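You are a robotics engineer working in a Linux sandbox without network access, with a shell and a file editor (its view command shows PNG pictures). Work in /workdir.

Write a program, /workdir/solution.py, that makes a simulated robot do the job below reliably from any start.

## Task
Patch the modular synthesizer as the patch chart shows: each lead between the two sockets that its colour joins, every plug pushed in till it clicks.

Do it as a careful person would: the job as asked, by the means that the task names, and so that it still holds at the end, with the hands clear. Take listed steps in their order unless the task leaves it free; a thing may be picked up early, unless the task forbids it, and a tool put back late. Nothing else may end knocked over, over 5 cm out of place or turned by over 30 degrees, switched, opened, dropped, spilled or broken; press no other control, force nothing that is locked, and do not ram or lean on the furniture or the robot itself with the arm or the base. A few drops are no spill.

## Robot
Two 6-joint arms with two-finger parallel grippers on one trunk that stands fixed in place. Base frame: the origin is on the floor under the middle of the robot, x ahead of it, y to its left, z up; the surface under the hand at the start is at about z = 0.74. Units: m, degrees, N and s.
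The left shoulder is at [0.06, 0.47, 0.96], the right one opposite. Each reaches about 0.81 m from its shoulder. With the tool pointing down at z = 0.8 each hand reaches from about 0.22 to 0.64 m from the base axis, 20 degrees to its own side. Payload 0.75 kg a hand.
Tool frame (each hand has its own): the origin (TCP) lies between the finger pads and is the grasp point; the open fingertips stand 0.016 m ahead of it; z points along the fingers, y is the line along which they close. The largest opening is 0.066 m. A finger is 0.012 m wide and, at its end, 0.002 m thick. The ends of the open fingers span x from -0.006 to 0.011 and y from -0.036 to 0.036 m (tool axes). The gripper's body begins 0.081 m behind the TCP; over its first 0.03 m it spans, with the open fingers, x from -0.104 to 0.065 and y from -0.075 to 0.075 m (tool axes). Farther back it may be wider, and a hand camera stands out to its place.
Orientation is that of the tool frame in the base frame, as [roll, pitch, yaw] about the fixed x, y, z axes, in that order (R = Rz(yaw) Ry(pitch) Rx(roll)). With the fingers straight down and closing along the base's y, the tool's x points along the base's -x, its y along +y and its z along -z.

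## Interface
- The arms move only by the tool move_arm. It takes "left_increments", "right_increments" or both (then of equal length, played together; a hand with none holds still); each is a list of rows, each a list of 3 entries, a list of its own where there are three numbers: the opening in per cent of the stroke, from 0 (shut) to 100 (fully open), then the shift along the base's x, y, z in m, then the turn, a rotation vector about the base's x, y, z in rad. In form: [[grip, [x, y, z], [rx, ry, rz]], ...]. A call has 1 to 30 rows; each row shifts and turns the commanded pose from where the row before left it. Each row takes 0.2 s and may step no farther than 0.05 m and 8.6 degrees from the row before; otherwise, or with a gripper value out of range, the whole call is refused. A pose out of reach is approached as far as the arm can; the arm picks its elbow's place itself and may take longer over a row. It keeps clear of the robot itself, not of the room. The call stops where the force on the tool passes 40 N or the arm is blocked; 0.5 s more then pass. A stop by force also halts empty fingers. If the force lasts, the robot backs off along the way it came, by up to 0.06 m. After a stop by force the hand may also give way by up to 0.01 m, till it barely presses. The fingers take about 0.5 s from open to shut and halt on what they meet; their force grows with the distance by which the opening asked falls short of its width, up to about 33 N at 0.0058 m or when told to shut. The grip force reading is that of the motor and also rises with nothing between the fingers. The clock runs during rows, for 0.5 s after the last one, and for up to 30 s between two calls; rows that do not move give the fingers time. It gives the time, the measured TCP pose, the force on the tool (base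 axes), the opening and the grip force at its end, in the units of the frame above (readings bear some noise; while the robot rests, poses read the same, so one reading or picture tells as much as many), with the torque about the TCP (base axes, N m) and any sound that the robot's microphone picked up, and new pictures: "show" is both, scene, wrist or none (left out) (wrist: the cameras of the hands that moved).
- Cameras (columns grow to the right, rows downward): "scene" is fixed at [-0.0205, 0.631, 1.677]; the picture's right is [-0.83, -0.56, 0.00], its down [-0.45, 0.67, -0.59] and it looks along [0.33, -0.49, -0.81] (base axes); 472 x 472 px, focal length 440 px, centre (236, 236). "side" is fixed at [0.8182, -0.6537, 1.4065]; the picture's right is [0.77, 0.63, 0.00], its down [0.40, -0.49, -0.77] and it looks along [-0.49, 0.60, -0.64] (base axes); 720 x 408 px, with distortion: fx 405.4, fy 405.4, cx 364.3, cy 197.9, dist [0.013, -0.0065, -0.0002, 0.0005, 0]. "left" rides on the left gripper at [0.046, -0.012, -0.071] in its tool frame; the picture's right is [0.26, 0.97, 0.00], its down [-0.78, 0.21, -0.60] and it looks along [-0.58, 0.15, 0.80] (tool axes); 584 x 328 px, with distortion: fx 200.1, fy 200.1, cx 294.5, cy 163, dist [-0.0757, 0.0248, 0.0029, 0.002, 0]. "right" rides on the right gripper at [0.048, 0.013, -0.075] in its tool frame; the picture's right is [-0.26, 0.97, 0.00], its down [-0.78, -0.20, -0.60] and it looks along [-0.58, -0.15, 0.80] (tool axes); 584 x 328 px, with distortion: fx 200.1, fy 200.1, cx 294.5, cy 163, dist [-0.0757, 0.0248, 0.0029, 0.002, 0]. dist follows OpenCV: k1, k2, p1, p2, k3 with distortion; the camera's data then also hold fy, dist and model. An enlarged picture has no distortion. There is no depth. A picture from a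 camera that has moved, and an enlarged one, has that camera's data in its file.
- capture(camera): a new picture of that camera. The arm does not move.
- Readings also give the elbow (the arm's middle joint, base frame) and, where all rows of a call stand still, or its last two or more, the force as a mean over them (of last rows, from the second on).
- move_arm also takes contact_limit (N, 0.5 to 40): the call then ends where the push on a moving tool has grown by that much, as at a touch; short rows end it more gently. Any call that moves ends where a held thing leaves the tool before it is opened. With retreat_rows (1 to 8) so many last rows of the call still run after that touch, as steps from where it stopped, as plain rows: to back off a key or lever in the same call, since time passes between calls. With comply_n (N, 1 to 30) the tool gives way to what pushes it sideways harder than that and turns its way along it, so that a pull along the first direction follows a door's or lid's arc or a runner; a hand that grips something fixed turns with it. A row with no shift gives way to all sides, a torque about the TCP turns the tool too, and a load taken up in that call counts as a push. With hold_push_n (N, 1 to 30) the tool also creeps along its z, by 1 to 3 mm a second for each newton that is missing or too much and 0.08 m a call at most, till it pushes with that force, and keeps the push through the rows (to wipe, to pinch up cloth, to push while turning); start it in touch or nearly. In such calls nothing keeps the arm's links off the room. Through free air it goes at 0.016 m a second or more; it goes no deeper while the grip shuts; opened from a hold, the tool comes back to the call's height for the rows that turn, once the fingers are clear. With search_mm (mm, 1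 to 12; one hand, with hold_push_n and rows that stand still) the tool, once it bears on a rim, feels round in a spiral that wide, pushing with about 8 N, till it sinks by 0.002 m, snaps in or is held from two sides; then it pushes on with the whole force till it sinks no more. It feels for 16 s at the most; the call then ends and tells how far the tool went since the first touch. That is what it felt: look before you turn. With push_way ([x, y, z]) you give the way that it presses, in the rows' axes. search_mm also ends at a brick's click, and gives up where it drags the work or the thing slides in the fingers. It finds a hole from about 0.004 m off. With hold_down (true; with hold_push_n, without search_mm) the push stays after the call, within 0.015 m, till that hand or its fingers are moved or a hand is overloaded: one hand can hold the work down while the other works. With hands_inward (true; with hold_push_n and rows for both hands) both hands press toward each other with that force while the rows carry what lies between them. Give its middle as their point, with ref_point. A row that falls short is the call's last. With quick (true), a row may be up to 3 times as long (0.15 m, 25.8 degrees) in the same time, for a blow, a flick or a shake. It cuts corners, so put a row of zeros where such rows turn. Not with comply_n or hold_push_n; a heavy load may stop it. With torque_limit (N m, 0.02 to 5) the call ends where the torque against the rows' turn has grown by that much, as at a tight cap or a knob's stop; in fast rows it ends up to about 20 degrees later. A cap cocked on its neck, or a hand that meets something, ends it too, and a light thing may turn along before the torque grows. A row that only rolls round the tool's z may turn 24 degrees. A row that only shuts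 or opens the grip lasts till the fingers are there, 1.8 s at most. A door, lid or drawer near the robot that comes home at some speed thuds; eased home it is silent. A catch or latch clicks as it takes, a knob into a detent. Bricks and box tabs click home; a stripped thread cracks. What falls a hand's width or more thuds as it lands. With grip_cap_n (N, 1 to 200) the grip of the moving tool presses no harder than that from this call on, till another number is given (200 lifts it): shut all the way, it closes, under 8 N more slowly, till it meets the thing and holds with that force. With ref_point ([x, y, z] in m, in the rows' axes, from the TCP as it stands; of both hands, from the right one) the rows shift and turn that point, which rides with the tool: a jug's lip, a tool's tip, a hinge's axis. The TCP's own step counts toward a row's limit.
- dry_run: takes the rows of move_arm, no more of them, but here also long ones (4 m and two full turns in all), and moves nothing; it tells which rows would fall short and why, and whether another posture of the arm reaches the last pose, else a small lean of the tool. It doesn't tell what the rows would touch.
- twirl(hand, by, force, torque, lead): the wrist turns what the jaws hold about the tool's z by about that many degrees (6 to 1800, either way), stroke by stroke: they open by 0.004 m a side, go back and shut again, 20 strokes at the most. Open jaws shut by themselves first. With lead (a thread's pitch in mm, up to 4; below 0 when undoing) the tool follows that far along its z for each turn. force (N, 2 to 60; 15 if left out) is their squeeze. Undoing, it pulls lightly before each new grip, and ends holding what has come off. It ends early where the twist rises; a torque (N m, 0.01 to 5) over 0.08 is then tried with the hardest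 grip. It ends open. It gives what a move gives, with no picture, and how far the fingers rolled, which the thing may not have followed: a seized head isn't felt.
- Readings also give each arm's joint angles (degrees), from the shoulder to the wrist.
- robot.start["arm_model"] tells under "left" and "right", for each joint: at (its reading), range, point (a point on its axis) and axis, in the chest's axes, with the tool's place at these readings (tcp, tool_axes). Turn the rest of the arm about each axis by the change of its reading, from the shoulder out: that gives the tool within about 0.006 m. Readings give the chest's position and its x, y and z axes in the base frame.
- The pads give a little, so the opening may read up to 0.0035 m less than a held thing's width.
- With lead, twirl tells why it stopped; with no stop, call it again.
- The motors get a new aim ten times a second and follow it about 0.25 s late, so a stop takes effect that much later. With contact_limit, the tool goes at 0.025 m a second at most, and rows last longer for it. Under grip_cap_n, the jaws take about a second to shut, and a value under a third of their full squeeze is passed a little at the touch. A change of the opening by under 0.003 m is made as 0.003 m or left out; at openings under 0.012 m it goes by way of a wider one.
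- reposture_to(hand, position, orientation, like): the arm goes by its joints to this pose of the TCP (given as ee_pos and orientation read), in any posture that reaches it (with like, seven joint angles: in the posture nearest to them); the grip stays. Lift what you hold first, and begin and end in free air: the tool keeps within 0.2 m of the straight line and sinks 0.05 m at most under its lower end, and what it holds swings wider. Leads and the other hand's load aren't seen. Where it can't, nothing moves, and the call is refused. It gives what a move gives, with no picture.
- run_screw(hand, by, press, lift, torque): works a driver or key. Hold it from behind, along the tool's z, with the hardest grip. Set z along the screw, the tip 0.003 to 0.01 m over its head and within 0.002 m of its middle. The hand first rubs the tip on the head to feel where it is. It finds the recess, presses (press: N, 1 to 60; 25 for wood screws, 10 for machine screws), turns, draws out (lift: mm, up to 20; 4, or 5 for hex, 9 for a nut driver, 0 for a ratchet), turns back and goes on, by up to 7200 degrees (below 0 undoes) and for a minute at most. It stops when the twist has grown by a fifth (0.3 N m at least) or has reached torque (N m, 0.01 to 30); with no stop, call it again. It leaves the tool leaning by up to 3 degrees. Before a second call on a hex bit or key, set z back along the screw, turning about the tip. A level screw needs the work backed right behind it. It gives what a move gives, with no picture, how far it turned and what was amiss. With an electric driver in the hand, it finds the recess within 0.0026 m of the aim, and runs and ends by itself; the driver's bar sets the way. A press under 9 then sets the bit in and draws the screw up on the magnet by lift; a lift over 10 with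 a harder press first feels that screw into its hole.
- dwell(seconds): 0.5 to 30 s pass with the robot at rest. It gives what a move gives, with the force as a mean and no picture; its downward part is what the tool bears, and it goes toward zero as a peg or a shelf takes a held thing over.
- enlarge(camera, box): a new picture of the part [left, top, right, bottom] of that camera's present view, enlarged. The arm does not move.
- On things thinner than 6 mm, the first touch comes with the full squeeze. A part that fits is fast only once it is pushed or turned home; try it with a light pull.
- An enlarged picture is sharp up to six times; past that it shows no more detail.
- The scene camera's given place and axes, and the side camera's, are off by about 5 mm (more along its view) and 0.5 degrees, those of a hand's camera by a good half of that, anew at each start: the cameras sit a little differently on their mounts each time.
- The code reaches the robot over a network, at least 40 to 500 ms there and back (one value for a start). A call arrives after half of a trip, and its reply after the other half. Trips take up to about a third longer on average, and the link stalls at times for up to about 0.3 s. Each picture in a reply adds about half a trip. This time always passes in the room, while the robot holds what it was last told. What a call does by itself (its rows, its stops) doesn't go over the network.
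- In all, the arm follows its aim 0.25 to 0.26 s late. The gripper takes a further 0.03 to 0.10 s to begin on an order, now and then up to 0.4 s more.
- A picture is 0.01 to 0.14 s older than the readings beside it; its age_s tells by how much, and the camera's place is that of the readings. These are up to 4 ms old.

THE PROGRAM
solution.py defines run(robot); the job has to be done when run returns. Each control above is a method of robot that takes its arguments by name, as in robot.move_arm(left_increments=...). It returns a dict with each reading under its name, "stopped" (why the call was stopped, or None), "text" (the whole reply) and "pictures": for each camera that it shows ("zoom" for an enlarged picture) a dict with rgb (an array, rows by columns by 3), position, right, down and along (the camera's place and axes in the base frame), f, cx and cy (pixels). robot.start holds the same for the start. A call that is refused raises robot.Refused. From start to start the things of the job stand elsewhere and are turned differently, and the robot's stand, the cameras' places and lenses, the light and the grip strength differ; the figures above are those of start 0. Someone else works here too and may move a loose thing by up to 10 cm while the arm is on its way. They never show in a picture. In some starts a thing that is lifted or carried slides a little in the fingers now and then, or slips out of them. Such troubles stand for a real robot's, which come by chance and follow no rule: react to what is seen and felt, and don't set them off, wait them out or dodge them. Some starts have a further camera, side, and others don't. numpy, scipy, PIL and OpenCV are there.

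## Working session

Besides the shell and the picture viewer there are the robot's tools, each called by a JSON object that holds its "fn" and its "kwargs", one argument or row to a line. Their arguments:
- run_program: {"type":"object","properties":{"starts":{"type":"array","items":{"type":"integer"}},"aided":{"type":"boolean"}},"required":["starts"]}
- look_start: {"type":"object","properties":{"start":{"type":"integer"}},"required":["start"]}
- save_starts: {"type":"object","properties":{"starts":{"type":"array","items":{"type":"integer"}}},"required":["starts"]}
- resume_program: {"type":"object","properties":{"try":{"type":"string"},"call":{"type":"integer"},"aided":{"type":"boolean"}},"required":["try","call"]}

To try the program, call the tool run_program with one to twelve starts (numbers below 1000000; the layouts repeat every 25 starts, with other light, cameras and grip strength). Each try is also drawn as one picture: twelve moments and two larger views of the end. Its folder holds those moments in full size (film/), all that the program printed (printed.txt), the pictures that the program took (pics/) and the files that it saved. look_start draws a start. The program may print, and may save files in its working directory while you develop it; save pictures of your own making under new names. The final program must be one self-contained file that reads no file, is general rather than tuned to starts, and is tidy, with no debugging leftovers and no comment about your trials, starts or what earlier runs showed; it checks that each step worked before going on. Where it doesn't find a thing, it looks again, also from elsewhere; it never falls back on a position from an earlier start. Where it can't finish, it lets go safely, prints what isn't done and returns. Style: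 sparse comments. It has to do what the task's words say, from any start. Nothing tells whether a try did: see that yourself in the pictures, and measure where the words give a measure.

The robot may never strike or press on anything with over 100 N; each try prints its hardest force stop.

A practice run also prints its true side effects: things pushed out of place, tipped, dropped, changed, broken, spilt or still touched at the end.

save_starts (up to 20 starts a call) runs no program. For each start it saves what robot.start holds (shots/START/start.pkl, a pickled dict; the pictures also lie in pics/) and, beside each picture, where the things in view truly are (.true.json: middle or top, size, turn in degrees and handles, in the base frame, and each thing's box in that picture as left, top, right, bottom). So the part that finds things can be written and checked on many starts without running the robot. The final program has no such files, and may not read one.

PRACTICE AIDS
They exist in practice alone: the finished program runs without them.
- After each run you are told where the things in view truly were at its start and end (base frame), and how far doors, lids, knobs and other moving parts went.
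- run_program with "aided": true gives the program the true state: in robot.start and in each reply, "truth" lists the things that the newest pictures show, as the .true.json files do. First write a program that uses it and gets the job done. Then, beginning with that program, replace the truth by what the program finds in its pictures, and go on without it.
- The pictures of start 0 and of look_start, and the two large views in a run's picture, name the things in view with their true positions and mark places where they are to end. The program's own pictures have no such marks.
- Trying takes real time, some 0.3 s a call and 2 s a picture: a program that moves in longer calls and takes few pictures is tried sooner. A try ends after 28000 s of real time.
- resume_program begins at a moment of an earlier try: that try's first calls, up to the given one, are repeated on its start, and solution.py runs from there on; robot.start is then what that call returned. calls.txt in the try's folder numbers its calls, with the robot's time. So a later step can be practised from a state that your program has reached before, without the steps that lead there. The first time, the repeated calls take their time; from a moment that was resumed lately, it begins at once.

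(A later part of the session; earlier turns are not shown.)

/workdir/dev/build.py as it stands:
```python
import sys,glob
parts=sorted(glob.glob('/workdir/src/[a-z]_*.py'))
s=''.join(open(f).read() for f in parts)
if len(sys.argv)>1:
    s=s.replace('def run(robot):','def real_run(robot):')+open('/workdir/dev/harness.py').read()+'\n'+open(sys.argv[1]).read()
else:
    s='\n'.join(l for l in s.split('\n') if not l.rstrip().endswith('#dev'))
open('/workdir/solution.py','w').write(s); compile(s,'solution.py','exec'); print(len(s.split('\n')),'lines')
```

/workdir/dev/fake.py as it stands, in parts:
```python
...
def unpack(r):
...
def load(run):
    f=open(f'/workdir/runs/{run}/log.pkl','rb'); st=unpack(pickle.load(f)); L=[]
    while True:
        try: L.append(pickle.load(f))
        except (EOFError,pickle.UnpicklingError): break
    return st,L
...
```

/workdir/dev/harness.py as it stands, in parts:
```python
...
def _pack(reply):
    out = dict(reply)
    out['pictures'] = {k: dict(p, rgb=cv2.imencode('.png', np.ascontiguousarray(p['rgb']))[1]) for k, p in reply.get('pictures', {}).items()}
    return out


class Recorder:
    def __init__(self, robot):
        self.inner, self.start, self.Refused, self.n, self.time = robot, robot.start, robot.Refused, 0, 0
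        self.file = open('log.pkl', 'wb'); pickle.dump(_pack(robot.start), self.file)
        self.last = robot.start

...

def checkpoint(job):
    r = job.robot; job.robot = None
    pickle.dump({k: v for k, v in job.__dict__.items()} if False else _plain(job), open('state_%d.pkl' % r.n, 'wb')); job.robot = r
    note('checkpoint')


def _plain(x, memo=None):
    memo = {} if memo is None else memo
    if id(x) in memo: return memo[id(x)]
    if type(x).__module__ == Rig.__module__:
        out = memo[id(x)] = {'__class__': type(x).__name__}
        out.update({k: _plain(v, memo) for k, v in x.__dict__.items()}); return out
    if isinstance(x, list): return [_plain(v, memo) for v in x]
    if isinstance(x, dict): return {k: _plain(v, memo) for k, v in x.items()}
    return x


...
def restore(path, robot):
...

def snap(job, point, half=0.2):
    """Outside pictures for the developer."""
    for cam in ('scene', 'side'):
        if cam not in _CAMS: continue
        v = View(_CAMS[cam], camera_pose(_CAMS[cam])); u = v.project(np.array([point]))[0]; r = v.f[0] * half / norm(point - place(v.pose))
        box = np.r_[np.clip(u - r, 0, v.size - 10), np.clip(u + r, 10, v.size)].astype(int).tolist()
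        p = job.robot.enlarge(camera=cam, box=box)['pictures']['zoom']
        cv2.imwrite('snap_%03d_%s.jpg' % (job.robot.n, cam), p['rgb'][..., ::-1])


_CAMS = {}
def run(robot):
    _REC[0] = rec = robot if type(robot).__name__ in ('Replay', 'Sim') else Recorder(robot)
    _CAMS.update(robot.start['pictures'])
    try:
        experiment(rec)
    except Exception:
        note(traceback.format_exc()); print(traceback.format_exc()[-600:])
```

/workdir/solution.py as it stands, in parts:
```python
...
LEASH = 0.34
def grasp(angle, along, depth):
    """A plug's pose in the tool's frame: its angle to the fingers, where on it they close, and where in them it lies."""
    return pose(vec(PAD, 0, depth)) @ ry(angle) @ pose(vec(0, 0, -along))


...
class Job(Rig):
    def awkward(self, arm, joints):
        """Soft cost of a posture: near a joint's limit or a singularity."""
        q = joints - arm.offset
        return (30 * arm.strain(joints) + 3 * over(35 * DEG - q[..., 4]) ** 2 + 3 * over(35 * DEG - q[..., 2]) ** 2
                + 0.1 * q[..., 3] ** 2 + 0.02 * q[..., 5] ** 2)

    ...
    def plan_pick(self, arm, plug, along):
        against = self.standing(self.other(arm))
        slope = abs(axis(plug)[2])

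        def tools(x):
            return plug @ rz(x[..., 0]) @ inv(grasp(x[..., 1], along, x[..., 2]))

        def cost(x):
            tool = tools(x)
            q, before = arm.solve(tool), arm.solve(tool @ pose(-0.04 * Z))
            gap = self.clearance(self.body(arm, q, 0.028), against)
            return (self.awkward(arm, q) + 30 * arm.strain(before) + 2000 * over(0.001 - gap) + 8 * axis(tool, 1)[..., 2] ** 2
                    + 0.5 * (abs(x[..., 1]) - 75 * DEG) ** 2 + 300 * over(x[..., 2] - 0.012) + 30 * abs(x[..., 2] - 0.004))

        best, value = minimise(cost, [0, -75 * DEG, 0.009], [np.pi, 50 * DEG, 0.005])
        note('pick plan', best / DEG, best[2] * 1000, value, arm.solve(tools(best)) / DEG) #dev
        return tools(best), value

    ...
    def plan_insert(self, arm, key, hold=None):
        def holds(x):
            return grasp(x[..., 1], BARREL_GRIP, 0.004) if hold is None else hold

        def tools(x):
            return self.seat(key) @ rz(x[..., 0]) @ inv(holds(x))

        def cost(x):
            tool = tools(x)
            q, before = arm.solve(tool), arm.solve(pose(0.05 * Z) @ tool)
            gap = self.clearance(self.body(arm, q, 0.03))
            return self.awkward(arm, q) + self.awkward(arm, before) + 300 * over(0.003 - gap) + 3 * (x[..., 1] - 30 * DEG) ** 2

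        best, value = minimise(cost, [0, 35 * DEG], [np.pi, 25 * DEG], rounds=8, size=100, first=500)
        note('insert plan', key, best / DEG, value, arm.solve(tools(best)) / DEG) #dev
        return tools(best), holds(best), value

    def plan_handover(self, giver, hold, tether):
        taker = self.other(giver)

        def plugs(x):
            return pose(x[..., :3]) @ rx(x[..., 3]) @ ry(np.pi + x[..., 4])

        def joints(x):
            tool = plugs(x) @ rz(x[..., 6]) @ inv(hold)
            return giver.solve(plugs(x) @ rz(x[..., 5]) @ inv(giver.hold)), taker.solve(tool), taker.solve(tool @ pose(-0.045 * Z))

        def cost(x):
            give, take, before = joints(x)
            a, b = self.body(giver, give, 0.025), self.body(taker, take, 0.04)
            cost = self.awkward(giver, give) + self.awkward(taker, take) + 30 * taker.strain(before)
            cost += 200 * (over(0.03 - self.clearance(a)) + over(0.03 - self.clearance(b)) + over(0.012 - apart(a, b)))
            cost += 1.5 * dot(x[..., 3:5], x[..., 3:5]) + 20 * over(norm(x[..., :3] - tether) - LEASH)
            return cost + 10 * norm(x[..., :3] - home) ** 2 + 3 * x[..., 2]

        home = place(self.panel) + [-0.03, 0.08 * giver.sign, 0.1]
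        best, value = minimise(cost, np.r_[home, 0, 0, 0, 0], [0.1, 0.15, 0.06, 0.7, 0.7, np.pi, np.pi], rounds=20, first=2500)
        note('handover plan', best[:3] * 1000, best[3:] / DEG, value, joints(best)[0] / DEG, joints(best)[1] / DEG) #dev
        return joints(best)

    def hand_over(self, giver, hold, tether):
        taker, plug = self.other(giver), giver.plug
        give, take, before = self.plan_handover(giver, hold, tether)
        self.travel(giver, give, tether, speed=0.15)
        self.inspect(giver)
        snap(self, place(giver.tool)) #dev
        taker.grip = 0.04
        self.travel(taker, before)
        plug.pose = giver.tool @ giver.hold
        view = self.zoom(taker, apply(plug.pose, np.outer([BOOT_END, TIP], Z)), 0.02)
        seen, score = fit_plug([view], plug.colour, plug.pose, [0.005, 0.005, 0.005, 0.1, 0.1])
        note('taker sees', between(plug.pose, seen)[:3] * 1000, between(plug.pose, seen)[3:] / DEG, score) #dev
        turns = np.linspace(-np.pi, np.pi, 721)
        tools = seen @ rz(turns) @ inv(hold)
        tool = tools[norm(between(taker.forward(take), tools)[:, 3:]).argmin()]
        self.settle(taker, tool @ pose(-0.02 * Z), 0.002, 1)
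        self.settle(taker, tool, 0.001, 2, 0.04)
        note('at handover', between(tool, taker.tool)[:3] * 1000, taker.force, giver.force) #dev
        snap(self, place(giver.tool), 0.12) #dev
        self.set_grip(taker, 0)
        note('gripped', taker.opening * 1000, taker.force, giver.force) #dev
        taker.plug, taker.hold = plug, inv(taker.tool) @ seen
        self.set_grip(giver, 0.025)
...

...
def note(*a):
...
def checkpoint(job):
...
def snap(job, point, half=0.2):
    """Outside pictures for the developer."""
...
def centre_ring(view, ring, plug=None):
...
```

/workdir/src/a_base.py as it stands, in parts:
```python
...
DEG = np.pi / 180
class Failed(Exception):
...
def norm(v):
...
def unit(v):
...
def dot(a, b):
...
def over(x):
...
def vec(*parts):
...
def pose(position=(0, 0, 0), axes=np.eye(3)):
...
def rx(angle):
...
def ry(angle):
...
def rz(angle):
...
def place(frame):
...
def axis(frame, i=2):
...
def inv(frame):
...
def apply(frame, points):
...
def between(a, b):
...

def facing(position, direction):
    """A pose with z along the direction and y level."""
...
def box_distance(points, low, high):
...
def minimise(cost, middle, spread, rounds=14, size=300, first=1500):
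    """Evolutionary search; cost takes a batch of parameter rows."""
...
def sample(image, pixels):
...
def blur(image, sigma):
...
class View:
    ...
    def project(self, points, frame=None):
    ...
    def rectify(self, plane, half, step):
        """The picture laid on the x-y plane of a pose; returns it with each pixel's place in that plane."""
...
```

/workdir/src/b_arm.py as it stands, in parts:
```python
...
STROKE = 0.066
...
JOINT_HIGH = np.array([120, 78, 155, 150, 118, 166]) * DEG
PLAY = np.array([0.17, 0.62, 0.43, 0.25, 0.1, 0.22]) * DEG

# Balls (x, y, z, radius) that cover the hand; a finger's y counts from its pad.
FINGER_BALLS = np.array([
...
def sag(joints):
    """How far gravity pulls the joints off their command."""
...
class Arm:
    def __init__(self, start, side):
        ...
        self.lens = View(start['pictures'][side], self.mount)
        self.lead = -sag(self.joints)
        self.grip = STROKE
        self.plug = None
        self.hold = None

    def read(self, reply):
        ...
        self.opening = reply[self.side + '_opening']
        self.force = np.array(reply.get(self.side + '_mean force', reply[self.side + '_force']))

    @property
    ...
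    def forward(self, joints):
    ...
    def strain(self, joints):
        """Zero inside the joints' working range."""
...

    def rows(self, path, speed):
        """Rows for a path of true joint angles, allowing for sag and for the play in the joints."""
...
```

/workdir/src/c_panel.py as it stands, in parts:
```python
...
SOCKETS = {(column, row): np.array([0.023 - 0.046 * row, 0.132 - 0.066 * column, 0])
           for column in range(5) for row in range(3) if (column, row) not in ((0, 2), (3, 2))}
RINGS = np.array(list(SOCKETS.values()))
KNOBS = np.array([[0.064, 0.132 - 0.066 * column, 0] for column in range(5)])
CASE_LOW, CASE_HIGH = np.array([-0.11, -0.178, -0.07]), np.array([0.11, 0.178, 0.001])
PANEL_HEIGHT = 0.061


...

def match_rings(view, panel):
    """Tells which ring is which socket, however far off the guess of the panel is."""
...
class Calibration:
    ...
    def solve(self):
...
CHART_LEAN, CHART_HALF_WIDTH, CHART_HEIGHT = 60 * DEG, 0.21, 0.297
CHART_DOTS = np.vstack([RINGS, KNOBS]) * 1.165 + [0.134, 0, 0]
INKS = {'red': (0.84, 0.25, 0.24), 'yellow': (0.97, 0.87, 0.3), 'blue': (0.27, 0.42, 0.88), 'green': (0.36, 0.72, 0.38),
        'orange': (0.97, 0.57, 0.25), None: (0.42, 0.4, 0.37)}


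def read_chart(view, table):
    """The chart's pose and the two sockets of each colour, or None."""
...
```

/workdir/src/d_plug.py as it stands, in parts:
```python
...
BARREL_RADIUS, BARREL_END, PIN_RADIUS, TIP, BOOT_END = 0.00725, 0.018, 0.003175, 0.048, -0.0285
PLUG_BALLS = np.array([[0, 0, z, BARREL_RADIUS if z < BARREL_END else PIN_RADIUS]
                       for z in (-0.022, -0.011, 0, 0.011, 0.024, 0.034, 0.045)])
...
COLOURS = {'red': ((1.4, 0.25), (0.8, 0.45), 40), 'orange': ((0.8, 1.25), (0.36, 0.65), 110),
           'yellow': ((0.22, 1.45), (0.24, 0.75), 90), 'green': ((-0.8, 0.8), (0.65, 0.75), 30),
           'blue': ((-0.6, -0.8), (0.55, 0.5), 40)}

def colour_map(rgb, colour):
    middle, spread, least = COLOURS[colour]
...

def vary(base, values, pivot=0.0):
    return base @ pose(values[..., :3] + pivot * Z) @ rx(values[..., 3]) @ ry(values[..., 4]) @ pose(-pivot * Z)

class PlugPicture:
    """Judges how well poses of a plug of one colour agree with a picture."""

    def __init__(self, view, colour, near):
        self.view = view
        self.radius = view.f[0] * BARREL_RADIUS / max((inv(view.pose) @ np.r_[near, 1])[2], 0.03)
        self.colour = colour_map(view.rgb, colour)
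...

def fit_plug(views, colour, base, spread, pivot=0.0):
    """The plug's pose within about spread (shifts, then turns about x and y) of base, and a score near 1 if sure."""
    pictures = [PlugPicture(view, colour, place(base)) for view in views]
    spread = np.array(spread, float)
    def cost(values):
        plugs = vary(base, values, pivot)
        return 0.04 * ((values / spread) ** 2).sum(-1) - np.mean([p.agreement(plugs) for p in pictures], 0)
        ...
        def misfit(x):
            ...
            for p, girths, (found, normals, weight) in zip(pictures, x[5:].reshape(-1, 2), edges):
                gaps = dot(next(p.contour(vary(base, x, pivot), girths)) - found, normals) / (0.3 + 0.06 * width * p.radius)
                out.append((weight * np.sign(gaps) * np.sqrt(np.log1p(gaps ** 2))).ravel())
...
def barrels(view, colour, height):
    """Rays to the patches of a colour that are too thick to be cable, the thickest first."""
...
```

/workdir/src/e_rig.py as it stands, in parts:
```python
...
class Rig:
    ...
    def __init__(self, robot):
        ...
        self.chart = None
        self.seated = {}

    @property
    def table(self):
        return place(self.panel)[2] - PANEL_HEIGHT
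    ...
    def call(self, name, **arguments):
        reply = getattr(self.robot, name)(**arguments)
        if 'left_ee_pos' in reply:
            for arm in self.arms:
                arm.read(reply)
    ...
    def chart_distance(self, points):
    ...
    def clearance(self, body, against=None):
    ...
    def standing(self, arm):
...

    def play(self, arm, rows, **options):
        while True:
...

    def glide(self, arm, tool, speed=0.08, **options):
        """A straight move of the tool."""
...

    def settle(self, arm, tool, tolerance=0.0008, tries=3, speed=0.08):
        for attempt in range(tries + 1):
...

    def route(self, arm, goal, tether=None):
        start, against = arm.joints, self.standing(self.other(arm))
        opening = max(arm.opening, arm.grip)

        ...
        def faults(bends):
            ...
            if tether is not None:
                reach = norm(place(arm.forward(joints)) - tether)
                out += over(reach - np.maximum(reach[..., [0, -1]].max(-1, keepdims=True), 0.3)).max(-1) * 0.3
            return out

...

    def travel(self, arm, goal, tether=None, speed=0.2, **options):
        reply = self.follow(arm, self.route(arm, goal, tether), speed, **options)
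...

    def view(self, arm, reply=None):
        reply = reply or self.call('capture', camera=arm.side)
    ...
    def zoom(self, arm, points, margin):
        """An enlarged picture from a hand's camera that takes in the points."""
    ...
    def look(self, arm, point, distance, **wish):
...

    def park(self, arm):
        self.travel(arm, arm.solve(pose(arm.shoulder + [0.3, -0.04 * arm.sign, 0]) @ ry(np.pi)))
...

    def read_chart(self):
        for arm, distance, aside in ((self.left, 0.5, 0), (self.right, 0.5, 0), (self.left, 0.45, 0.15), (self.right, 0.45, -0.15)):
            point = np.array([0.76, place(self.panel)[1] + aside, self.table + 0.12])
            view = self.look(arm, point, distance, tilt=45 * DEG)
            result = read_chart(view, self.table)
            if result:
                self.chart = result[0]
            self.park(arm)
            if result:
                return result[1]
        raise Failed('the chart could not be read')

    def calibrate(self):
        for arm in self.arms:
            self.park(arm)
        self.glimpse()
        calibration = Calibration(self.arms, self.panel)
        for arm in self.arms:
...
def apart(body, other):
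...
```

```bash
cd /workdir && cp -r src src_v1 && python3 - <<'EOF'
import re
def sub(path, old, new):
    s=open(path).read(); assert s.count(old)==1,(path,old[:60],s.count(old)); open(path,'w').write(s.replace(old,new))
def cut(path, start, end, new):
    s=open(path).read(); i=s.index(start); j=s.index(end,i) if end else len(s); open(path,'w').write(s[:i]+new+s[j:])
p='src/b_arm.py'
sub(p,"PLAY = np.array([0.17, 0.62, 0.43, 0.25, 0.1, 0.22]) * DEG\n","PLAY = np.array([0.17, 0.62, 0.43, 0.25, 0.1, 0.22]) * DEG\nSTIFFNESS = np.array([43, 235, 250, 40, 90, 20])\n")
sub(p,"""        self.lead = -sag(self.joints)
        self.grip = STROKE
        self.plug = None
        self.hold = None
""","""        self.command = self.reading - sag(self.joints)
        self.grip = STROKE
        # The held plug's pose in the tool's frame: as last seen, and as it was taken.
        self.hold = self.anchor = None
""")
sub(p,"        self.force = np.array(reply.get(self.side + '_mean force', reply[self.side + '_force']))\n",
"        self.wrench = np.r_[reply.get(self.side + '_mean force', reply[self.side + '_force']), reply[self.side + '_torque']]\n")
cut(p,"    def rows(self, path, speed):",None,'''    def yielding(self, joints, wrench):
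        """How far the command must lie beyond the joints for the tool to exert a force and torque."""
        tool, moved = self.forward(joints), self.forward(joints + 1e-5 * np.eye(6))
        return wrench @ np.c_[place(moved) - place(tool), turn_between(tool, moved)].T / 1e-5 / STIFFNESS

    def commands(self, path, speed):
        """One command a row for a path of true joint angles, allowing for sag and for the play in the joints."""
        readings = np.vstack([self.reading, path - self.offset])
        lead = self.command - self.reading + sag(self.joints)
        slack = np.clip(lead, -PLAY, PLAY)
        rest = np.clip(lead - slack, -0.3 * PLAY, 0.3 * PLAY)
        commands = [self.command]
        for before, now in zip(readings, readings[1:]):
            way = np.clip((now - before) / (0.03 * DEG), -1, 1)
            slack = np.where(way * slack > 0.7 * PLAY * abs(way), slack,
                             slack + abs(way) * (0.8 * PLAY * np.sign(way) - slack))
            commands.append(now - sag(now + self.offset) + slack + rest)
        commands = np.array(commands)
        poses = self.forward(commands)
        steps = between(poses[:-1], poses[1:])
        clock = np.r_[0, np.cumsum(np.maximum(norm(steps[:, :3]) / (0.2 * speed), norm(steps[:, 3:]) / 0.125))]
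        ticks = np.linspace(0, clock[-1], int(clock[-1] * 1.1) + 2)[1:]
        return vec(*(np.interp(np.r_[ticks, clock[-1]], clock, joint) for joint in commands.T))

    def rows(self, commands):
        poses = self.forward(np.vstack([self.command, commands]))
        return [[float(100 * self.grip / STROKE), shift.tolist(), turn.tolist()]
                for shift, turn in zip(np.diff(place(poses), axis=0), turn_between(poses[:-1], poses[1:]))]
''')
p='src/a_base.py'
sub(p,"def facing(position","""def turn_between(a, b):
    return Rotation.from_matrix(b[..., :3, :3] @ np.swapaxes(a[..., :3, :3], -1, -2)).as_rotvec()


def facing(position""")
p='src/e_rig.py'
cut(p,"    def play(self, arm, rows","    def glide(",'''    def drive(self, arm, commands, show='none'):
        rows = arm.rows(commands)
        for first in range(0, len(rows), 30):
            reply = self.call('move_arm', show=show if first + 30 >= len(rows) else 'none',
                              **{arm.side + '_increments': rows[first:first + 30]})
            if reply['stopped']:
                for each in self.arms:
                    each.command = each.reading - sag(each.joints) - each.yielding(each.reading, each.wrench)
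                raise Failed('the %s arm was stopped: %s' % (arm.side, reply['stopped']))
        arm.command = commands[-1]
        return reply

    def follow(self, arm, path, speed=0.2, **options):
        reply = self.drive(arm, arm.commands(path, speed), **options)
        note('   miss', arm.side, between(arm.forward(path[-1]), arm.tool)[:3] * 1000, (path[-1] - arm.joints) / DEG) #dev
        rest = arm.reading - sag(arm.joints)
        if abs(arm.command - rest).max() > 3 * DEG and norm(arm.wrench[:3]) < 15:
            arm.command = rest
        return reply

    def relax(self, arm):
        self.drive(arm, np.linspace(arm.command, arm.reading - sag(arm.joints), 5)[[1, 2, 3, 4, 4]])

''')
cut(p,"    def settle(","    def route(",'''    def settle(self, arm, tool, tolerance=0.001, tries=2, speed=0.05):
        for _ in range(tries):
            miss = between(arm.tool, tool)
            if norm(miss[:3]) > tolerance or norm(miss[3:]) > 1.5 * DEG:
                self.glide(arm, tool, speed)

    def set_grip(self, arm, opening):
        arm.grip = opening
        self.drive(arm, np.array([arm.command] * 2))

    def tether(self, arm):
        """Where the other end of the lead in this hand is held or plugged in, or None."""
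        other = self.other(arm)
        if arm.hold is None:
            return None
        if other.hold is not None:
            return boot(other.tool @ other.hold)
        return next((boot(self.seat(key)) for key, colour in self.seated.items() if colour == self.colour), None)

    def seat(self, key):
        return self.panel @ pose(SOCKETS[key] + BARREL_END * Z) @ ry(np.pi)

''')
sub(p,"""    def route(self, arm, goal, tether=None):
        start, against = arm.joints, self.standing(self.other(arm))
""","""    def route(self, arm, goal):
        start, against, tether = arm.joints, self.standing(self.other(arm)), self.tether(arm)
""")
sub(p,"""                reach = norm(place(arm.forward(joints)) - tether)
                out += over(reach - np.maximum(reach[..., [0, -1]].max(-1, keepdims=True), 0.3)).max(-1) * 0.3
""","""                reach = norm(boot(arm.forward(joints) @ arm.hold) - tether)
                out += over(reach - np.maximum(reach[..., [0, -1]].max(-1, keepdims=True), LEASH)).max(-1) * 0.3
""")
cut(p,"    def travel(","    def view(",'''    def travel(self, arm, goal, **options):
        return self.follow(arm, self.route(arm, goal), 0.2 if arm.hold is None else 0.15, **options)

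''')
sub(p,"        self.seated = {}\n","        self.seated = {}\n        self.colour = None\n        self.clicks = 0\n")
sub(p,"        if 'left_ee_pos' in reply:\n","        self.clicks += any('snap' in line or 'click' in line for line in reply['text'].split('\\n') if line.startswith('heard'))\n        if 'left_ee_pos' in reply:\n")
cut(p,"    def read_chart(self):","    def calibrate(",'''    def read_chart(self):
        point = np.array([0.76, place(self.panel)[1], self.table + 0.1])
        for arm, distance, tilt, aside in ((self.left, 0.5, 40, 0), (self.right, 0.42, 25, 0), (self.left, 0.38, 20, 0.15),
                                           (self.right, 0.45, 45, -0.15), (self.left, 0.33, 30, 0), (self.right, 0.33, 15, 0)):
            arm.grip = STROKE
            view = self.look(arm, point + aside * Y * (self.chart is None), distance, tilt=tilt * DEG, aim=-22 * DEG)
            chart = find_chart(view, self.table)
            patch = chart is not None and read_chart(view, chart)
            note('chart', None if chart is None else place(chart), patch) #dev
            if chart is not None:
                self.chart, point = chart, apply(chart, CHART_DOTS[:len(RINGS)]).mean(0)
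            self.park(arm)
            if patch:
                return patch
        raise Failed('the chart could not be read')

''')
p='src/c_panel.py'
cut(p,"CHART_DOTS = ","INKS = ",'''CHART_DOTS = np.vstack([RINGS, KNOBS]) * 1.165 + [0.134, 0, 0]
# Each dot, then four places on the bare paper around it.
CHART_SPOTS = (CHART_DOTS[:, None] + 0.017 * vec([0, 0.75, 0.75, -0.3, -0.3], [0, 0.75, -0.75, 1, -1], 0)).reshape(-1, 3)
''')
cut(p,"def read_chart(view, table):",None,'''def find_chart(view, table):
    scale = view.f[0] / norm([0.8, 0, table + 0.1] - place(view.pose))
    white = np.log(blur(view.rgb.min(2), 0.004 * scale) + 20)

    def chart(x):
        return pose(vec(x[..., 0], x[..., 1], table)) @ rz(x[..., 2]) @ ry(-CHART_LEAN - x[..., 3])

    def cost(x, most):
        values = sample(white, view.project(apply(chart(x), CHART_SPOTS))).reshape(len(x), -1, 5)
        paper = np.sort(values[..., 1:], -1)[..., 1]
        return -(np.clip(paper - values[..., 0], -0.3, most) * (paper > np.log(90))).mean(1)

    best, contrast = minimise(lambda x: cost(x, 0.5), [0.72, 0, 0, 0], [0.24, 0.33, 0.6, 0.01], first=40000, size=900)
    note('chart contrast', contrast) #dev
    return chart(minimise(lambda x: cost(x, 3), best, [0.01, 0.01, 0.05, 0.01])[0]) if contrast < -0.27 else None


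def read_chart(view, chart):
    """The two sockets of each colour, or None."""
    scale = view.f[0] / norm(place(chart) - place(view.pose))
    colours = sample(blur(view.rgb, 0.0018 * scale), view.project(apply(chart, CHART_SPOTS))).reshape(-1, 5, 3)[:len(RINGS)]
    gaps = norm((colours[:, 0] / (np.median(colours[:, 1:], 1) + 1))[:, None] - list(INKS.values()))
    names = [list(INKS)[i] for i in gaps.argmin(1)]
    patch = {colour: [key for key, name in zip(SOCKETS, names) if name == colour] for colour in INKS if colour}
    return patch if gaps.min(1).max() < 0.4 and all(len(keys) == 2 for keys in patch.values()) else None
''')
sub(p,"def match_rings(",'''def centre_ring(view, ring, plug):
    """Moves a ring's pose onto its outline in the picture; also gives the share of the outline that was seen."""
    white, radius = blur(view.rgb.min(2), 0.7), RING_RADIUS
    turn = np.linspace(0, 2 * np.pi, 60, endpoint=False)
    way = vec(np.cos(turn), np.sin(turn), 0)
    for reach in (0.004, 0.002, 0.001):
        across = np.linspace(-reach, reach, 33)
        points = apply(ring, way[:, None] * (radius + across)[:, None])
        values = sample(white, view.project(points))
        fall = over(-np.gradient(values, axis=1))
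        share = over(fall - 0.4 * fall.max(1, keepdims=True)) * (abs(across - across[fall.argmax(1), None]) < 0.0008) + 1e-9
        edge = share @ across / share.sum(1)
        weight = np.clip((values[:, :16].max(1) - values[:, 17:].min(1)) / 60, 0, 1) * ~hidden(view, points[:, 16], plug)
        fit = least_squares(lambda x: np.r_[weight * (x[2] + way[:, :2] @ x[:2] - edge), radius + x[2] - RING_RADIUS] / 0.0002,
                            np.zeros(3), loss='cauchy', x_scale=0.001)
        ring, radius = ring @ pose(np.r_[fit.x[:2], 0]), radius + fit.x[2]
    return ring, (weight * (abs(fit.fun[:-1]) < 1)).mean() * (abs(radius - RING_RADIUS) < 0.0006)


def match_rings(''')
sub(p,"PANEL_HEIGHT = 0.061\n","PANEL_HEIGHT, RING_RADIUS = 0.061, 0.0086\n")
p='src/d_plug.py'
cut(p,"def vary(","class PlugPicture",'''def near(base, pivot=0.0):
    """Poses near base, from three shifts and two turns about a point on the plug's axis."""
    return lambda x: base @ pose(x[..., :3] + pivot * Z) @ rx(x[..., 3]) @ ry(x[..., 4]) @ pose(-pivot * Z)


''')
sub(p,"    def __init__(self, view, colour, near):","    def __init__(self, view, colour, about):")
sub(p,"np.r_[near, 1]","np.r_[about, 1]")
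sub(p,'''def fit_plug(views, colour, base, spread, pivot=0.0):
    """The plug's pose within about spread (shifts, then turns about x and y) of base, and a score near 1 if sure."""
    pictures = [PlugPicture(view, colour, place(base)) for view in views]''','''def fit_plug(views, colour, model, spread):
    """The best of the model's poses for five values within about spread, and a score that is near 1 if sure."""
    pictures = [PlugPicture(view, colour, place(model(np.zeros(5)))) for view in views]''')
s=open(p).read(); s=s.replace('vary(base, values, pivot)','model(values)').replace('vary(base, x, pivot)','model(x)'); open(p,'w').write(s)
sub(p,"def colour_map(",'''def boot(plug):
    return place(plug) + BOOT_END * axis(plug)


def ends(plug):
    return apply(plug, np.outer([BOOT_END, TIP], Z))


def hidden(view, points, plug, margin=0.0012):
    """Which points lie behind the plug, as the camera sees them."""
    along = np.arange(-0.027, TIP - 0.002, 0.002)
    rod = apply(plug, np.outer(along, Z)) - place(view.pose)
    gaps = norm(np.cross(unit(points - place(view.pose))[..., None, :], rod))
    return (gaps < np.where(along < BARREL_END - 0.001, BARREL_RADIUS, PIN_RADIUS) + margin).any(-1)


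def colour_map(''')
sub(p,"PLUG_BALLS = ","PIN_LENGTH = TIP - BARREL_END\n# How far apart the two plugs of a lead may be without pulling it taut.\nLEASH = 0.33\nPLUG_BALLS = ")
EOF
cat > src/f_job.py <<'EOF'


# ---------------------------------------------------------------- the job

PAD = 0.0037
# Places along a plug where the fingers close on it.
PIN_GRIP, NECK_GRIP, BARREL_GRIP = 0.034, 0.011, -0.004


def grasp(angle, along, depth):
    """A plug's pose in the tool's frame: its angle to the fingers, where on it they close, and where in them it lies."""
    return pose(vec(PAD, 0, depth)) @ ry(angle) @ pose(vec(0, 0, -along))


def grip_place(hold):
    return dot([PAD, 0, 0.008] - place(hold), axis(hold))


def grip_angle(hold):
    return np.arctan2(hold[0, 2], hold[2, 2])


def from_behind(hold):
    return hold is not None and 0 < grip_angle(hold) < 55 * DEG and grip_place(hold) < 0.012


def fits(opening, along):
    """Whether the fingers' opening is that of a grip at this place."""
    return 0.003 < opening < 0.0065 if along > BARREL_END + 0.004 else 0.0115 < opening < 0.0155


def nearest_roll(plug, hold, tool):
    """The pose nearest to the tool's that holds the plug so."""
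    tools = plug @ rz(np.linspace(-np.pi, np.pi, 1441)) @ inv(hold)
    return tools[norm(between(tool, tools)[:, 3:]).argmin()]


class Job(Rig):
    def __init__(self, robot):
        super().__init__(robot)
        self.last_seen = {}

    # ---- finding loose plugs

    def support(self, view, ray):
        """Where a ray meets a barrel that lies on the synthesizer or on the table; None if it meets neither."""
        eye = place(view.pose)
        top, low = (eye + ray * (height + BARREL_RADIUS - eye[2]) / ray[2] for height in (place(self.panel)[2], self.table))
        point = top if box_distance(apply(inv(self.panel), [top])[0], CASE_LOW, CASE_HIGH + 0.02 * Z) < 0 else low
        clear = self.chart_distance(np.linspace(eye, point, 80)).min() > 0.002
        return point if clear and 0.12 < point[0] < 0.85 and abs(point[1]) < 0.8 else None

    def spot(self, view, colour):
        known = [self.seat(key) for key in self.seated if self.seated[key] == colour]
        known += [arm.tool @ arm.hold for arm in self.arms if arm.hold is not None and colour == self.colour]
        found = []
        for ray in barrels(view, colour, self.table + BARREL_RADIUS)[:8]:
            point = self.support(view, ray)
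            if point is None or any(hidden(view, point, plug, 0.004) for plug in known + found):
                continue
            plug, score = fit_plug([view], colour, near(facing(point, X)), [0.002, 0.015, 0.015, 3.3, 0.2])
            if score < 0.7:
                sight = facing(point - 0.02 * ray, ray)
                plug, score = fit_plug([view], colour, lambda x: pose(apply(sight, x[..., None, :3])[..., 0, :]) @ rz(x[..., 3])
                                       @ ry(2 + x[..., 4]), [0.012, 0.012, 0.04, 3.3, 1.2])
                score -= 0.1
            note('   spot', colour, place(plug) * 1000, axis(plug), score) #dev
            if score > 0.7 and len(found) < 2:
                found.append(plug)
        return found

    def find(self, arms, wanted):
        """Loose plugs of the lead in work; looks where they were last seen, then everywhere in turn."""
        middle = place(self.panel)
        points = [np.array([x, middle[1] + y, self.table]) for x in (0.52, 0.64, 0.41, 0.29) for y in (0.36, -0.36)]
        points += [middle + [x, y, 0] for x in (-0.15, -0.03, 0.08) for y in (0.1, -0.1)]
        hint = self.last_seen.get(self.colour)
        if hint is not None:
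            points = [hint] + sorted(points, key=lambda point: norm(point - hint))
        best = []
        for point in points:
            arm = self.left if point[1] > middle[1] else self.right
            if arm not in arms:
                continue
            if len(arms) > 1:
                self.park(self.other(arm))
            arm.grip = STROKE
            view = self.look(arm, point, 0.22 if point is hint else 0.33, tilt=8 * DEG, aim=-12 * DEG)
            for colour in COLOURS:
                if colour == self.colour or colour not in self.last_seen:
                    plugs = self.spot(view, colour)
                    if plugs:
                        self.last_seen[colour] = np.mean([place(plug) for plug in plugs], 0)
                    if colour == self.colour:
                        found = plugs
            if len(found) >= wanted or found and (best or point is hint):
                return found
            best = found or best
            if found:
                points.insert(1 + next(i for i, each in enumerate(points) if each is point), self.last_seen[self.colour])
        if not best:
            raise Failed('no loose %s plug was found' % self.colour)
        return best

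    # ---- picking up

    def awkward(self, arm, joints):
        """Soft cost of a posture: near a joint's limit or a singularity."""
        q = joints - arm.offset
        return (30 * arm.strain(joints) + 3 * over(35 * DEG - q[..., 4]) ** 2 + 3 * over(35 * DEG - q[..., 2]) ** 2
                + 0.1 * q[..., 3] ** 2 + 0.02 * q[..., 5] ** 2)

    def clutter(self, view, plug):
        """Places around a plug where a cable or another plug lies."""
        image, grid = view.rectify(pose(place(plug) + 0.022 * axis(plug) - 0.004 * Z), (0.035, 0.035), 0.0007)
        coloured = np.max([colour_map(image, colour) for colour in COLOURS], 0) > 0.5
        points = grid[::2, ::2][coloured[::2, ::2]] + place(plug) + 0.022 * axis(plug) - 0.004 * Z
        return points[~hidden(view, points, plug, 0.002)]

    def plan_pick(self, arm, plug, clutter=np.zeros((0, 3))):
        against = self.standing(self.other(arm))

        def tools(x):
            return plug @ rz(x[..., 0]) @ inv(grasp(x[..., 1], x[..., 3], x[..., 2]))

        def cost(x, along, leeway, opening):
            tool = tools(x)
            q, before = arm.solve(tool), arm.solve(tool @ pose(-0.045 * Z))
            gap = self.clearance(self.body(arm, q, opening), against)
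            local = abs(apply(inv(tool), clutter) - [PAD, 0, 0])
            caught = ((local[..., 0] < 0.008) & (local[..., 1] < opening / 2 + 0.004)).sum(-1)
            return (self.awkward(arm, q) + 30 * arm.strain(before) + 2000 * over(-gap) + 8 * axis(tool, 1)[..., 2] ** 2
                    + 0.5 * (x[..., 1] + 78 * DEG) ** 2 + 300 * over(x[..., 2] - 0.012) + 30 * abs(x[..., 2] - 0.004)
                    + 0.1 * ((x[..., 3] - along) / leeway) ** 4 + np.minimum(0.06 * caught, 1.5 + 0.01 * caught))

        options = []
        for along, leeway, opening, penalty in ((PIN_GRIP, 0.004, 0.022, 0), (PIN_GRIP, 0.004, 0.014, 0.3), (NECK_GRIP, 0.001, 0.027, 0.5)):
            if not options or min(options)[0] > penalty + 0.3:
                best, value = minimise(lambda x: cost(x, along, leeway, opening), [0, -75 * DEG, 0.009, along],
                                       [np.pi, 50 * DEG, 0.005, leeway], size=200, first=1000)
                options.append((value + penalty, opening, best))
        value, opening, best = min(options)
        note('pick plan', best[:2] / DEG, best[2:] * 1000, opening, value, len(clutter), arm.solve(tools(best)) / DEG) #dev
        return value, tools(best), opening

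    def pick(self, arms, plugs):
        choices = [(self.plan_pick(arm, plug), arm, plug) for plug in plugs for arm in arms
                   if norm(place(plug) - arm.shoulder) < 0.85]
        if not choices:
            raise Failed('the %s plug is out of reach' % self.colour)
        (value, tool, opening), arm, plug = min(choices, key=lambda c: c[0][0] + 15 * abs(place(c[2] - self.panel)[1]))
        if len(plugs) > 1:
            self.last_seen[self.colour] = next(place(each) for each in plugs if each is not plug)
        for _ in range(3):
            if value > 8:
                raise Failed('the %s plug cannot be reached' % self.colour)
            arm.grip = 0.045
            self.travel(arm, arm.solve(tool @ pose(-0.045 * Z)))
            view = self.zoom(arm, ends(plug), 0.025)
            level = facing([*place(plug)[:2], self.table + BARREL_RADIUS], axis(plug) * [1, 1, 0])
            plug, score = fit_plug([view], self.colour, near(level, BARREL_END), [0.002, 0.015, 0.015, 0.4, 0.2])
            note('close', place(plug) * 1000, self.table * 1000, axis(plug), score) #dev
            if score < 0.75:
                raise Failed('the %s plug is not where it was' % self.colour)
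            value, tool, opening = self.plan_pick(arm, plug, self.clutter(view, plug))
            miss = between(arm.tool, tool @ pose(-0.045 * Z))
            if value < 8 and norm(miss[:3]) < 0.035 and norm(miss[3:]) < 25 * DEG:
                break
        else:
            raise Failed('no steady view of the %s plug' % self.colour)
        arm.grip = opening
        self.glide(arm, tool @ pose(-0.016 * Z))
        self.settle(arm, tool @ pose(-0.012 * Z), 0.002, 1)
        self.glide(arm, tool @ pose(0.001 * Z), 0.04)
        note('at pick', between(tool, arm.tool)[:3] * 1000, arm.wrench[:3]) #dev
        self.take(arm, plug)
        self.glide(arm, pose(0.05 * Z) @ arm.tool)
        self.inspect(arm)

    def take(self, arm, plug):
        hold = inv(arm.tool) @ plug
        self.set_grip(arm, 0)
        note('gripped', arm.opening * 1000, place(hold) * 1000) #dev
        if not fits(arm.opening, grip_place(hold)):
            self.let_go(arm)
            raise Failed('the %s hand missed the plug' % arm.side)
        arm.hold = arm.anchor = pose(place(hold) * [1, 0, 1]) @ ry(grip_angle(hold))

    def let_go(self, arm):
        self.set_grip(arm, 0.026)
        arm.hold = None
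        self.glide(arm, arm.tool @ pose(-0.05 * Z))

    def inspect(self, arm, also=np.zeros((0, 3))):
        """Measures where the plug lies in the fingers."""
        if arm.opening < 0.0025:
            raise Failed('the %s hand lost the plug' % arm.side)
        view = self.zoom(arm, np.vstack([ends(arm.tool @ arm.hold), also]), 0.018)
        spread = np.array([0.003, 0.0015, 0.006, 0.04, 0.2])
        for _ in range(4):
            along = grip_place(arm.anchor)
            plug, score = fit_plug([view], self.colour, near(arm.tool @ arm.anchor, along), spread)
            arm.hold = inv(arm.tool) @ plug
            change = between(arm.anchor @ pose(along * Z), arm.hold @ pose(along * Z))
            note('in hand', arm.side, place(arm.hold) * 1000, float(grip_angle(arm.hold) / DEG), float(arm.hold[1, 2] / DEG), 'change', change[:3] * 1000, change[3:] / DEG, score, arm.opening * 1000) #dev
            if score > 0.75 and (abs(change[[0, 2, 4]]) < 0.5 * spread[::2]).all():
                return view
            arm.anchor = pose(place(arm.hold) * [1, 0, 1]) @ ry(grip_angle(arm.hold))
        if score < 0.6:
            raise Failed('the plug was not seen in the %s hand' % arm.side)
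        return view

    # ---- passing from hand to hand

    def ready_place(self, arm):
        """In front of the panel, so that the cable hangs clear of the sockets."""
        return apply(self.panel, [[-0.13, 0.07 * arm.sign, 0.12]])[0]

    def plan_handover(self, giver, hold):
        taker, tether, home = self.other(giver), self.tether(giver), self.ready_place(giver)
        slack = 40 if tether is not None else 4
        tether = self.last_seen[self.colour] if tether is None else tether

        def plugs(x):
            return pose(x[..., :3]) @ rx(x[..., 3]) @ ry(np.pi + x[..., 4])

        def joints(x):
            tool = plugs(x) @ rz(x[..., 6]) @ inv(hold)
            return giver.solve(plugs(x) @ rz(x[..., 5]) @ inv(giver.hold)), taker.solve(tool), taker.solve(tool @ pose(-0.045 * Z))

        def cost(x):
            give, take, before = joints(x)
            a, b = self.body(giver, give, 0.026, giver.hold), self.body(taker, take, 0.036)
            bare = self.body(giver, give, 0.02)
            cost = self.awkward(giver, give) + self.awkward(taker, take) + 30 * taker.strain(before)
            cost += 200 * (over(0.03 - self.clearance(a)) + over(0.03 - self.clearance(b)) + over(0.012 - apart(bare, b)))
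            cost += 1.5 * dot(x[..., 3:5], x[..., 3:5]) + slack * over(norm(boot(plugs(x)) - tether) - LEASH)
            return cost + 30 * norm(x[..., :3] - home) ** 2

        best, value = minimise(cost, np.r_[home, 0, 0, 0, 0], [0.08, 0.12, 0.06, 0.7, 0.7, np.pi, np.pi], rounds=20, size=200)
        note('handover plan', best[:3] * 1000, best[3:] / DEG, value, joints(best)[0] / DEG, joints(best)[1] / DEG) #dev
        return joints(best)

    def hand_over(self, giver, hold):
        taker = self.other(giver)
        give, take, before = self.plan_handover(giver, hold)
        if apart(self.body(giver, give, hold=giver.hold), self.standing(taker)) < 0.03:
            self.park(taker)
        self.travel(giver, give)
        self.inspect(giver)
        taker.grip = 0.04
        self.travel(taker, before)
        plug = giver.tool @ giver.hold
        view = self.zoom(taker, ends(plug), 0.02)
        seen, score = fit_plug([view], self.colour, near(plug), [0.004, 0.004, 0.004, 0.06, 0.06])
        note('taker sees', between(plug, seen)[:3] * 1000, between(plug, seen)[3:] / DEG, score) #dev
        if score < 0.7:
            raise Failed('the %s hand does not see the plug' % taker.side)
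        tool = nearest_roll(seen, hold, taker.forward(take))
        taker.grip = 0.032
        self.glide(taker, tool @ pose(-0.025 * Z))
        self.glide(taker, tool, 0.05)
        self.settle(taker, tool, 0.002, 1)
        note('at handover', between(tool, taker.tool)[:3] * 1000, taker.wrench[:3], giver.wrench[:3]) #dev
        self.take(taker, seen)
        self.let_go(giver)
        self.inspect(taker)

    def stand_by(self, arm, key):
        """Brings the second plug of a lead within its reach of the socket, out of the other hand's way."""
        other, home = self.other(arm), self.ready_place(arm) + [0, 0.08 * arm.sign, 0]
        tool = self.plan_insert(other, key, other.hold)[1]
        bodies = [self.body(other, other.solve(each), 0.03, other.hold) for each in (tool, pose(0.08 * Z) @ tool, other.tool)]
        tethers = np.array([boot(self.seat(key)), boot(self.seat(key)) + 0.08 * Z, self.tether(arm)])

        def plugs(x):
            return pose(x[..., :3]) @ rx(x[..., 3]) @ ry(np.pi + x[..., 4]) @ rz(x[..., 5])

        def cost(x):
            q = arm.solve(plugs(x) @ inv(arm.hold))
            body = self.body(arm, q, hold=arm.hold)
            return (self.awkward(arm, q) + 200 * over(0.04 - self.clearance(body)) + sum(100 * over(0.06 - apart(body, b)) for b in bodies)
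                    + 60 * over(norm(boot(plugs(x))[..., None, :] - tethers) - LEASH + 0.03).max(-1)
                    + 0.5 * dot(x[..., 3:5], x[..., 3:5]) + 30 * norm(x[..., :3] - home) ** 2)

        best, value = minimise(cost, np.r_[home, 0, 0, 0], [0.08, 0.12, 0.06, 0.9, 0.9, np.pi], size=150, first=800)
        note('stand by', best[:3] * 1000, best[3:] / DEG, value) #dev
        self.travel(arm, arm.solve(plugs(best) @ inv(arm.hold)))

    # ---- plugging in

    def plan_insert(self, arm, key, hold=None):
        def holds(x):
            return grasp(x[..., 1], BARREL_GRIP, 0.004) if hold is None else hold

        def tools(x):
            return self.seat(key) @ rz(x[..., 0]) @ inv(holds(x))

        others = np.array([place(self.seat(each)) + [0, 0, z] for each in self.seated if each != key for z in (0, 0.02, 0.04)] + [Z])

        def cost(x):
            tool = tools(x)
            q, before = arm.solve(tool), arm.solve(pose(0.06 * Z) @ tool)
            gap = self.clearance(self.body(arm, q, 0.024))
            ring = place(self.seat(key)) - BARREL_END * Z
            sight = unit(place(tool @ arm.mount) + 0.036 * Z - ring)[..., None, :]
            blocked = over(0.018 - np.where(dot(others - ring, sight) > 0, norm(np.cross(others - ring, sight)), 1)).max(-1)
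            return (self.awkward(arm, q) + self.awkward(arm, before) + 300 * over(0.004 - gap) + 40 * blocked
                    + 3 * (x[..., 1] - 25 * DEG) ** 2)

        best, value = minimise(cost, [0, 35 * DEG], [np.pi, 25 * DEG], rounds=8, size=100, first=500)
        note('insert plan', arm.side, key, best / DEG, value, arm.solve(tools(best)) / DEG) #dev
        return value, tools(best), grip_angle(holds(best))

    def line_up(self, arm, key):
        """The tool's pose with its plug home in the socket, from a picture of both."""
        ring = self.panel @ pose(SOCKETS[key])
        view = self.inspect(arm, [place(ring)])
        seen, share = centre_ring(view, ring, arm.tool @ arm.hold)
        note('ring', place(inv(ring) @ seen) * 1000, share, 'tip', apply(inv(seen), ends(arm.tool @ arm.hold))[1] * 1000) #dev
        if share < 0.3:
            raise Failed('the socket was not seen')
        return nearest_roll(seen @ pose(BARREL_END * Z) @ ry(np.pi), arm.hold, arm.tool)

    def press(self, arm, home, force, sway, advance=0.002):
        """Pushes straight down while rocking the plug, so that no side load jams it; gives the way left to home."""
        height = place(arm.tool - home)[2] - advance
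        joints = arm.solve(pose(height * Z) @ home)
        friction = 0.8 * PLAY * np.sign(arm.solve(pose((height - 0.004) * Z) @ home) - joints) * [0, 1, 1, 0, 0, 0]
        turn, radius = np.arange(12) * np.pi / 4, sway * np.array([0.4, 0.8, 1, 1, 1, 1, 0.8, 0.6, 0.5, 0.4, 0.2, 0])
        commands = joints - arm.offset - sag(joints) + friction + arm.yielding(
            joints, vec(radius * np.cos(turn), radius * np.sin(turn), -force, 0, 0, 0))
        commands += np.outer(over(1 - np.arange(1, 13) / 3), arm.command - commands[-1])
        self.drive(arm, commands)
        note('press', force, (place(arm.tool) - place(home)) * 1000, arm.wrench[:3], self.clicks) #dev
        return place(arm.tool - home)[2]

    def enter(self, arm, key):
        """Sets the pin into the socket; gives the tool's pose with the plug home."""
        for _ in range(5):
            home = self.line_up(arm, key)
            self.glide(arm, pose((PIN_LENGTH + 0.005) * Z) @ home, 0.04)
            home = self.line_up(arm, key)
            self.glide(arm, pose((PIN_LENGTH - 0.003) * Z) @ home, 0.02)
            left = place(arm.tool - home)[2]
            note('down', (place(arm.tool) - place(home)) * 1000, arm.wrench[:3]) #dev
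            for _ in range(3):
                before, left = left, self.press(arm, home, 2, 2, 0.004)
                if left < PIN_LENGTH - 0.008:
                    return home
                if before - left < 0.001:
                    break
            self.relax(arm)
            self.line_up(arm, key)
            self.glide(arm, pose((PIN_LENGTH + 0.012) * Z) @ home, 0.04)
        raise Failed('the pin did not find its socket')

    def push_home(self, arm, home, forces):
        clicks = self.clicks
        for force in forces:
            left = self.press(arm, home, force, 4)
            if self.clicks > clicks or left < -0.006:
                break
        self.relax(arm)
        return self.clicks > clicks

    def insert(self, arm, key):
        tool = self.plan_insert(arm, key, arm.hold)[1]
        self.travel(arm, arm.solve(pose((PIN_LENGTH + 0.06) * Z) @ tool))
        self.glide(arm, pose((PIN_LENGTH + 0.014) * Z) @ tool)
        checkpoint(self) #dev
        home = self.enter(arm, key)
        if not self.push_home(arm, home, (6, 10, 14, 17, 19, 21, 23, 25, 25)):
            raise Failed('the plug did not click')
        self.seated[key] = self.colour
        self.let_go(arm)
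        snap(self, place(self.panel) + [-0.05, 0, 0], 0.3) #dev

    # ---- the whole job

    def step(self, keys):
        """Takes the lead in work one move nearer to its open sockets."""
        holders = [arm for arm in self.arms if arm.hold is not None]
        if not holders:
            return self.pick(self.arms, self.find(self.arms, len(keys)))
        first = max(holders, key=lambda arm: from_behind(arm.hold))
        other = self.other(first)
        direct = first if from_behind(first.hold) else other
        plans = [(self.plan_insert(arm, key), arm, key) for key in keys for arm in self.arms]
        (_, _, angle), arm, key = min(plans, key=lambda p: p[0][0] + 2 * (p[1] is not direct) + 5 * p[1].sign * SOCKETS[p[2]][1])
        along = grip_place(first.hold)
        if arm is other and not from_behind(first.hold):
            self.hand_over(first, grasp(angle, min(BARREL_GRIP, along - 0.022), 0.004))
        elif arm is other or not from_behind(first.hold):
            self.hand_over(first, grasp(-80 * DEG, PIN_GRIP + 0.002 if along < 0.024 else NECK_GRIP - 0.002, 0.006))
        else:
            if len(keys) > 1 and other.hold is None and norm(self.last_seen[self.colour] - boot(self.seat(key))) > LEASH - 0.05:
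                self.pick([other], self.find([other], 1))
            if other.hold is None:
                self.park(other)
            else:
                self.stand_by(other, key)
            self.insert(arm, key)

    def recover(self):
        for arm in self.arms:
            if arm.hold is not None and arm.opening < 0.0025:
                arm.hold = None

    def patch_lead(self, colour, sockets):
        self.colour, failures = colour, 0
        while failures < 2:
            keys = [key for key in sockets if key not in self.seated]
            if not keys:
                return
            checkpoint(self) #dev
            try:
                self.step(keys)
            except Failed as trouble:
                note('TROUBLE', trouble) #dev
                snap(self, place(self.panel), 0.5) #dev
                failures += 1
                self.recover()
        raise Failed('the %s lead could not be patched' % colour)

    def work(self):
        if self.chart is None:
            self.calibrate()
            self.patch = self.read_chart()
        # Near sockets first: the cables hang toward the robot.
        for colour in sorted(self.patch, key=lambda c: (sorted(-row for _, row in self.patch[c])[::-1], -max(self.patch[c])[0])):
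            self.patch_lead(colour, self.patch[colour])
        for arm in self.arms:
            self.park(arm)
EOF
cat > dev/x11.py <<'EOF'
def experiment(robot):
    J=Job(robot); J.work()
EOF
sed -i 's/def park(self, arm):/def park(self, arm):\n        goal = arm.solve(pose(arm.shoulder + [0.3, -0.04 * arm.sign, 0]) @ ry(np.pi))\n        if abs(goal - arm.joints).max() > 0.05:\n            self.travel(arm, goal)\n#X/' src/e_rig.py
python3 - <<'EOF'
p='/workdir/src/e_rig.py'; s=open(p).read(); i=s.index('#X\n'); j=s.index('\n',i+3); open(p,'w').write(s[:i]+s[j+1:])
EOF
python3 dev/build.py dev/x11.py; python3 -m pyflakes solution.py 2>&1 | head; grep -n "def park" -A6 src/e_rig.py
```

```text
1459 lines
python3.13: No module named pyflakes
194:    def park(self, arm):
195-        goal = arm.solve(pose(arm.shoulder + [0.3, -0.04 * arm.sign, 0]) @ ry(np.pi))
196-        if abs(goal - arm.joints).max() > 0.05:
197-            self.travel(arm, goal)
198-
199-    def glimpse(self):
200-        """A rough place of the panel, from the fixed camera."""
```

```bash
cd /workdir && python3 - <<'EOF'
p='dev/harness.py'; s=open(p).read()
s=s.replace("robot.Refused, 0, 0\n","robot.Refused, globals().get('FIRST', 0), 0\n")
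s=s.replace("pickle.dump(_pack(robot.start), self.file)","pickle.dump(dict(_pack(robot.start), first=self.n), self.file)")
s=s.replace("for k, v in x.__dict__.items()}); return out\n    if isinstance(x, list): return [_plain","for k, v in x.__dict__.items() if k != 'rgb'}); return out\n    if isinstance(x, list): return [_plain")
s=s.replace("return dict(reply)","return dict(reply)")
s=s.replace("cv2.imencode('.png', np.ascontiguousarray(p['rgb']))[1]","cv2.imencode('.png', np.ascontiguousarray(p['rgb']))[1]")
s=s.replace("    for cam in ('scene', 'side'):\n        if cam not in _CAMS: continue\n","    for cam in (['side'] if 'side' in _CAMS else ['scene']):\n")
s=s.replace("def snap(job, point, half=0.2):\n","def snap(job, point, half=0.2):\n    if not hasattr(job.robot, 'file'): return\n")
s=s.replace("def checkpoint(job):\n","def checkpoint(job):\n    if not hasattr(job.robot, 'file'): return\n")
s=s.replace("    _CAMS.update(robot.start['pictures'])\n","    _CAMS.update(robot.start['pictures'] if 'CAMS' not in globals() else CAMS)\n")
open(p,'w').write(s)
p='dev/fake.py'; s=open(p).read()
s=s.replace("st=unpack(pickle.load(f)); L=[]","st=unpack(pickle.load(f)); L=[('none',{},{})]*st.get('first',0)")
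open(p,'w').write(s)
open('dev/resume.py','w').write('''"""python3 dev/resume.py RUN N [extra code]: build a solution that goes on from a checkpoint"""
import sys,os,glob,pickle
run,n=sys.argv[1],int(sys.argv[2]); body=sys.argv[3] if len(sys.argv)>3 else 'J.work()'
assert os.path.exists(f'/workdir/runs/{run}/state_{n}.pkl')
root=sorted(d for d in glob.glob('/workdir/runs/*_'+run.split('_')[1]) if os.path.exists(d+'/log.pkl') and not pickle.load(open(d+'/log.pkl','rb')).get('first') and len(pickle.load(open(d+'/log.pkl','rb'))['pictures'])>2)[0]
open('/tmp/xr.py','w').write(f"""FIRST={n}
CAMS={{k:dict(p,rgb=cv2.imdecode(p['rgb'],1)) for k,p in pickle.load(open('{root}/log.pkl','rb'))['pictures'].items()}}
def experiment(robot):
    J=restore('/workdir/runs/{run}/state_{n}.pkl',robot)
    {body}
""")
os.system('python3 /workdir/dev/build.py /tmp/xr.py')
''')
EOF
python3 dev/build.py dev/x11.py; df -h /workdir | tail -1
```

```text
1460 lines
/dev/vda        252G  1.8G   80G   3% /
```

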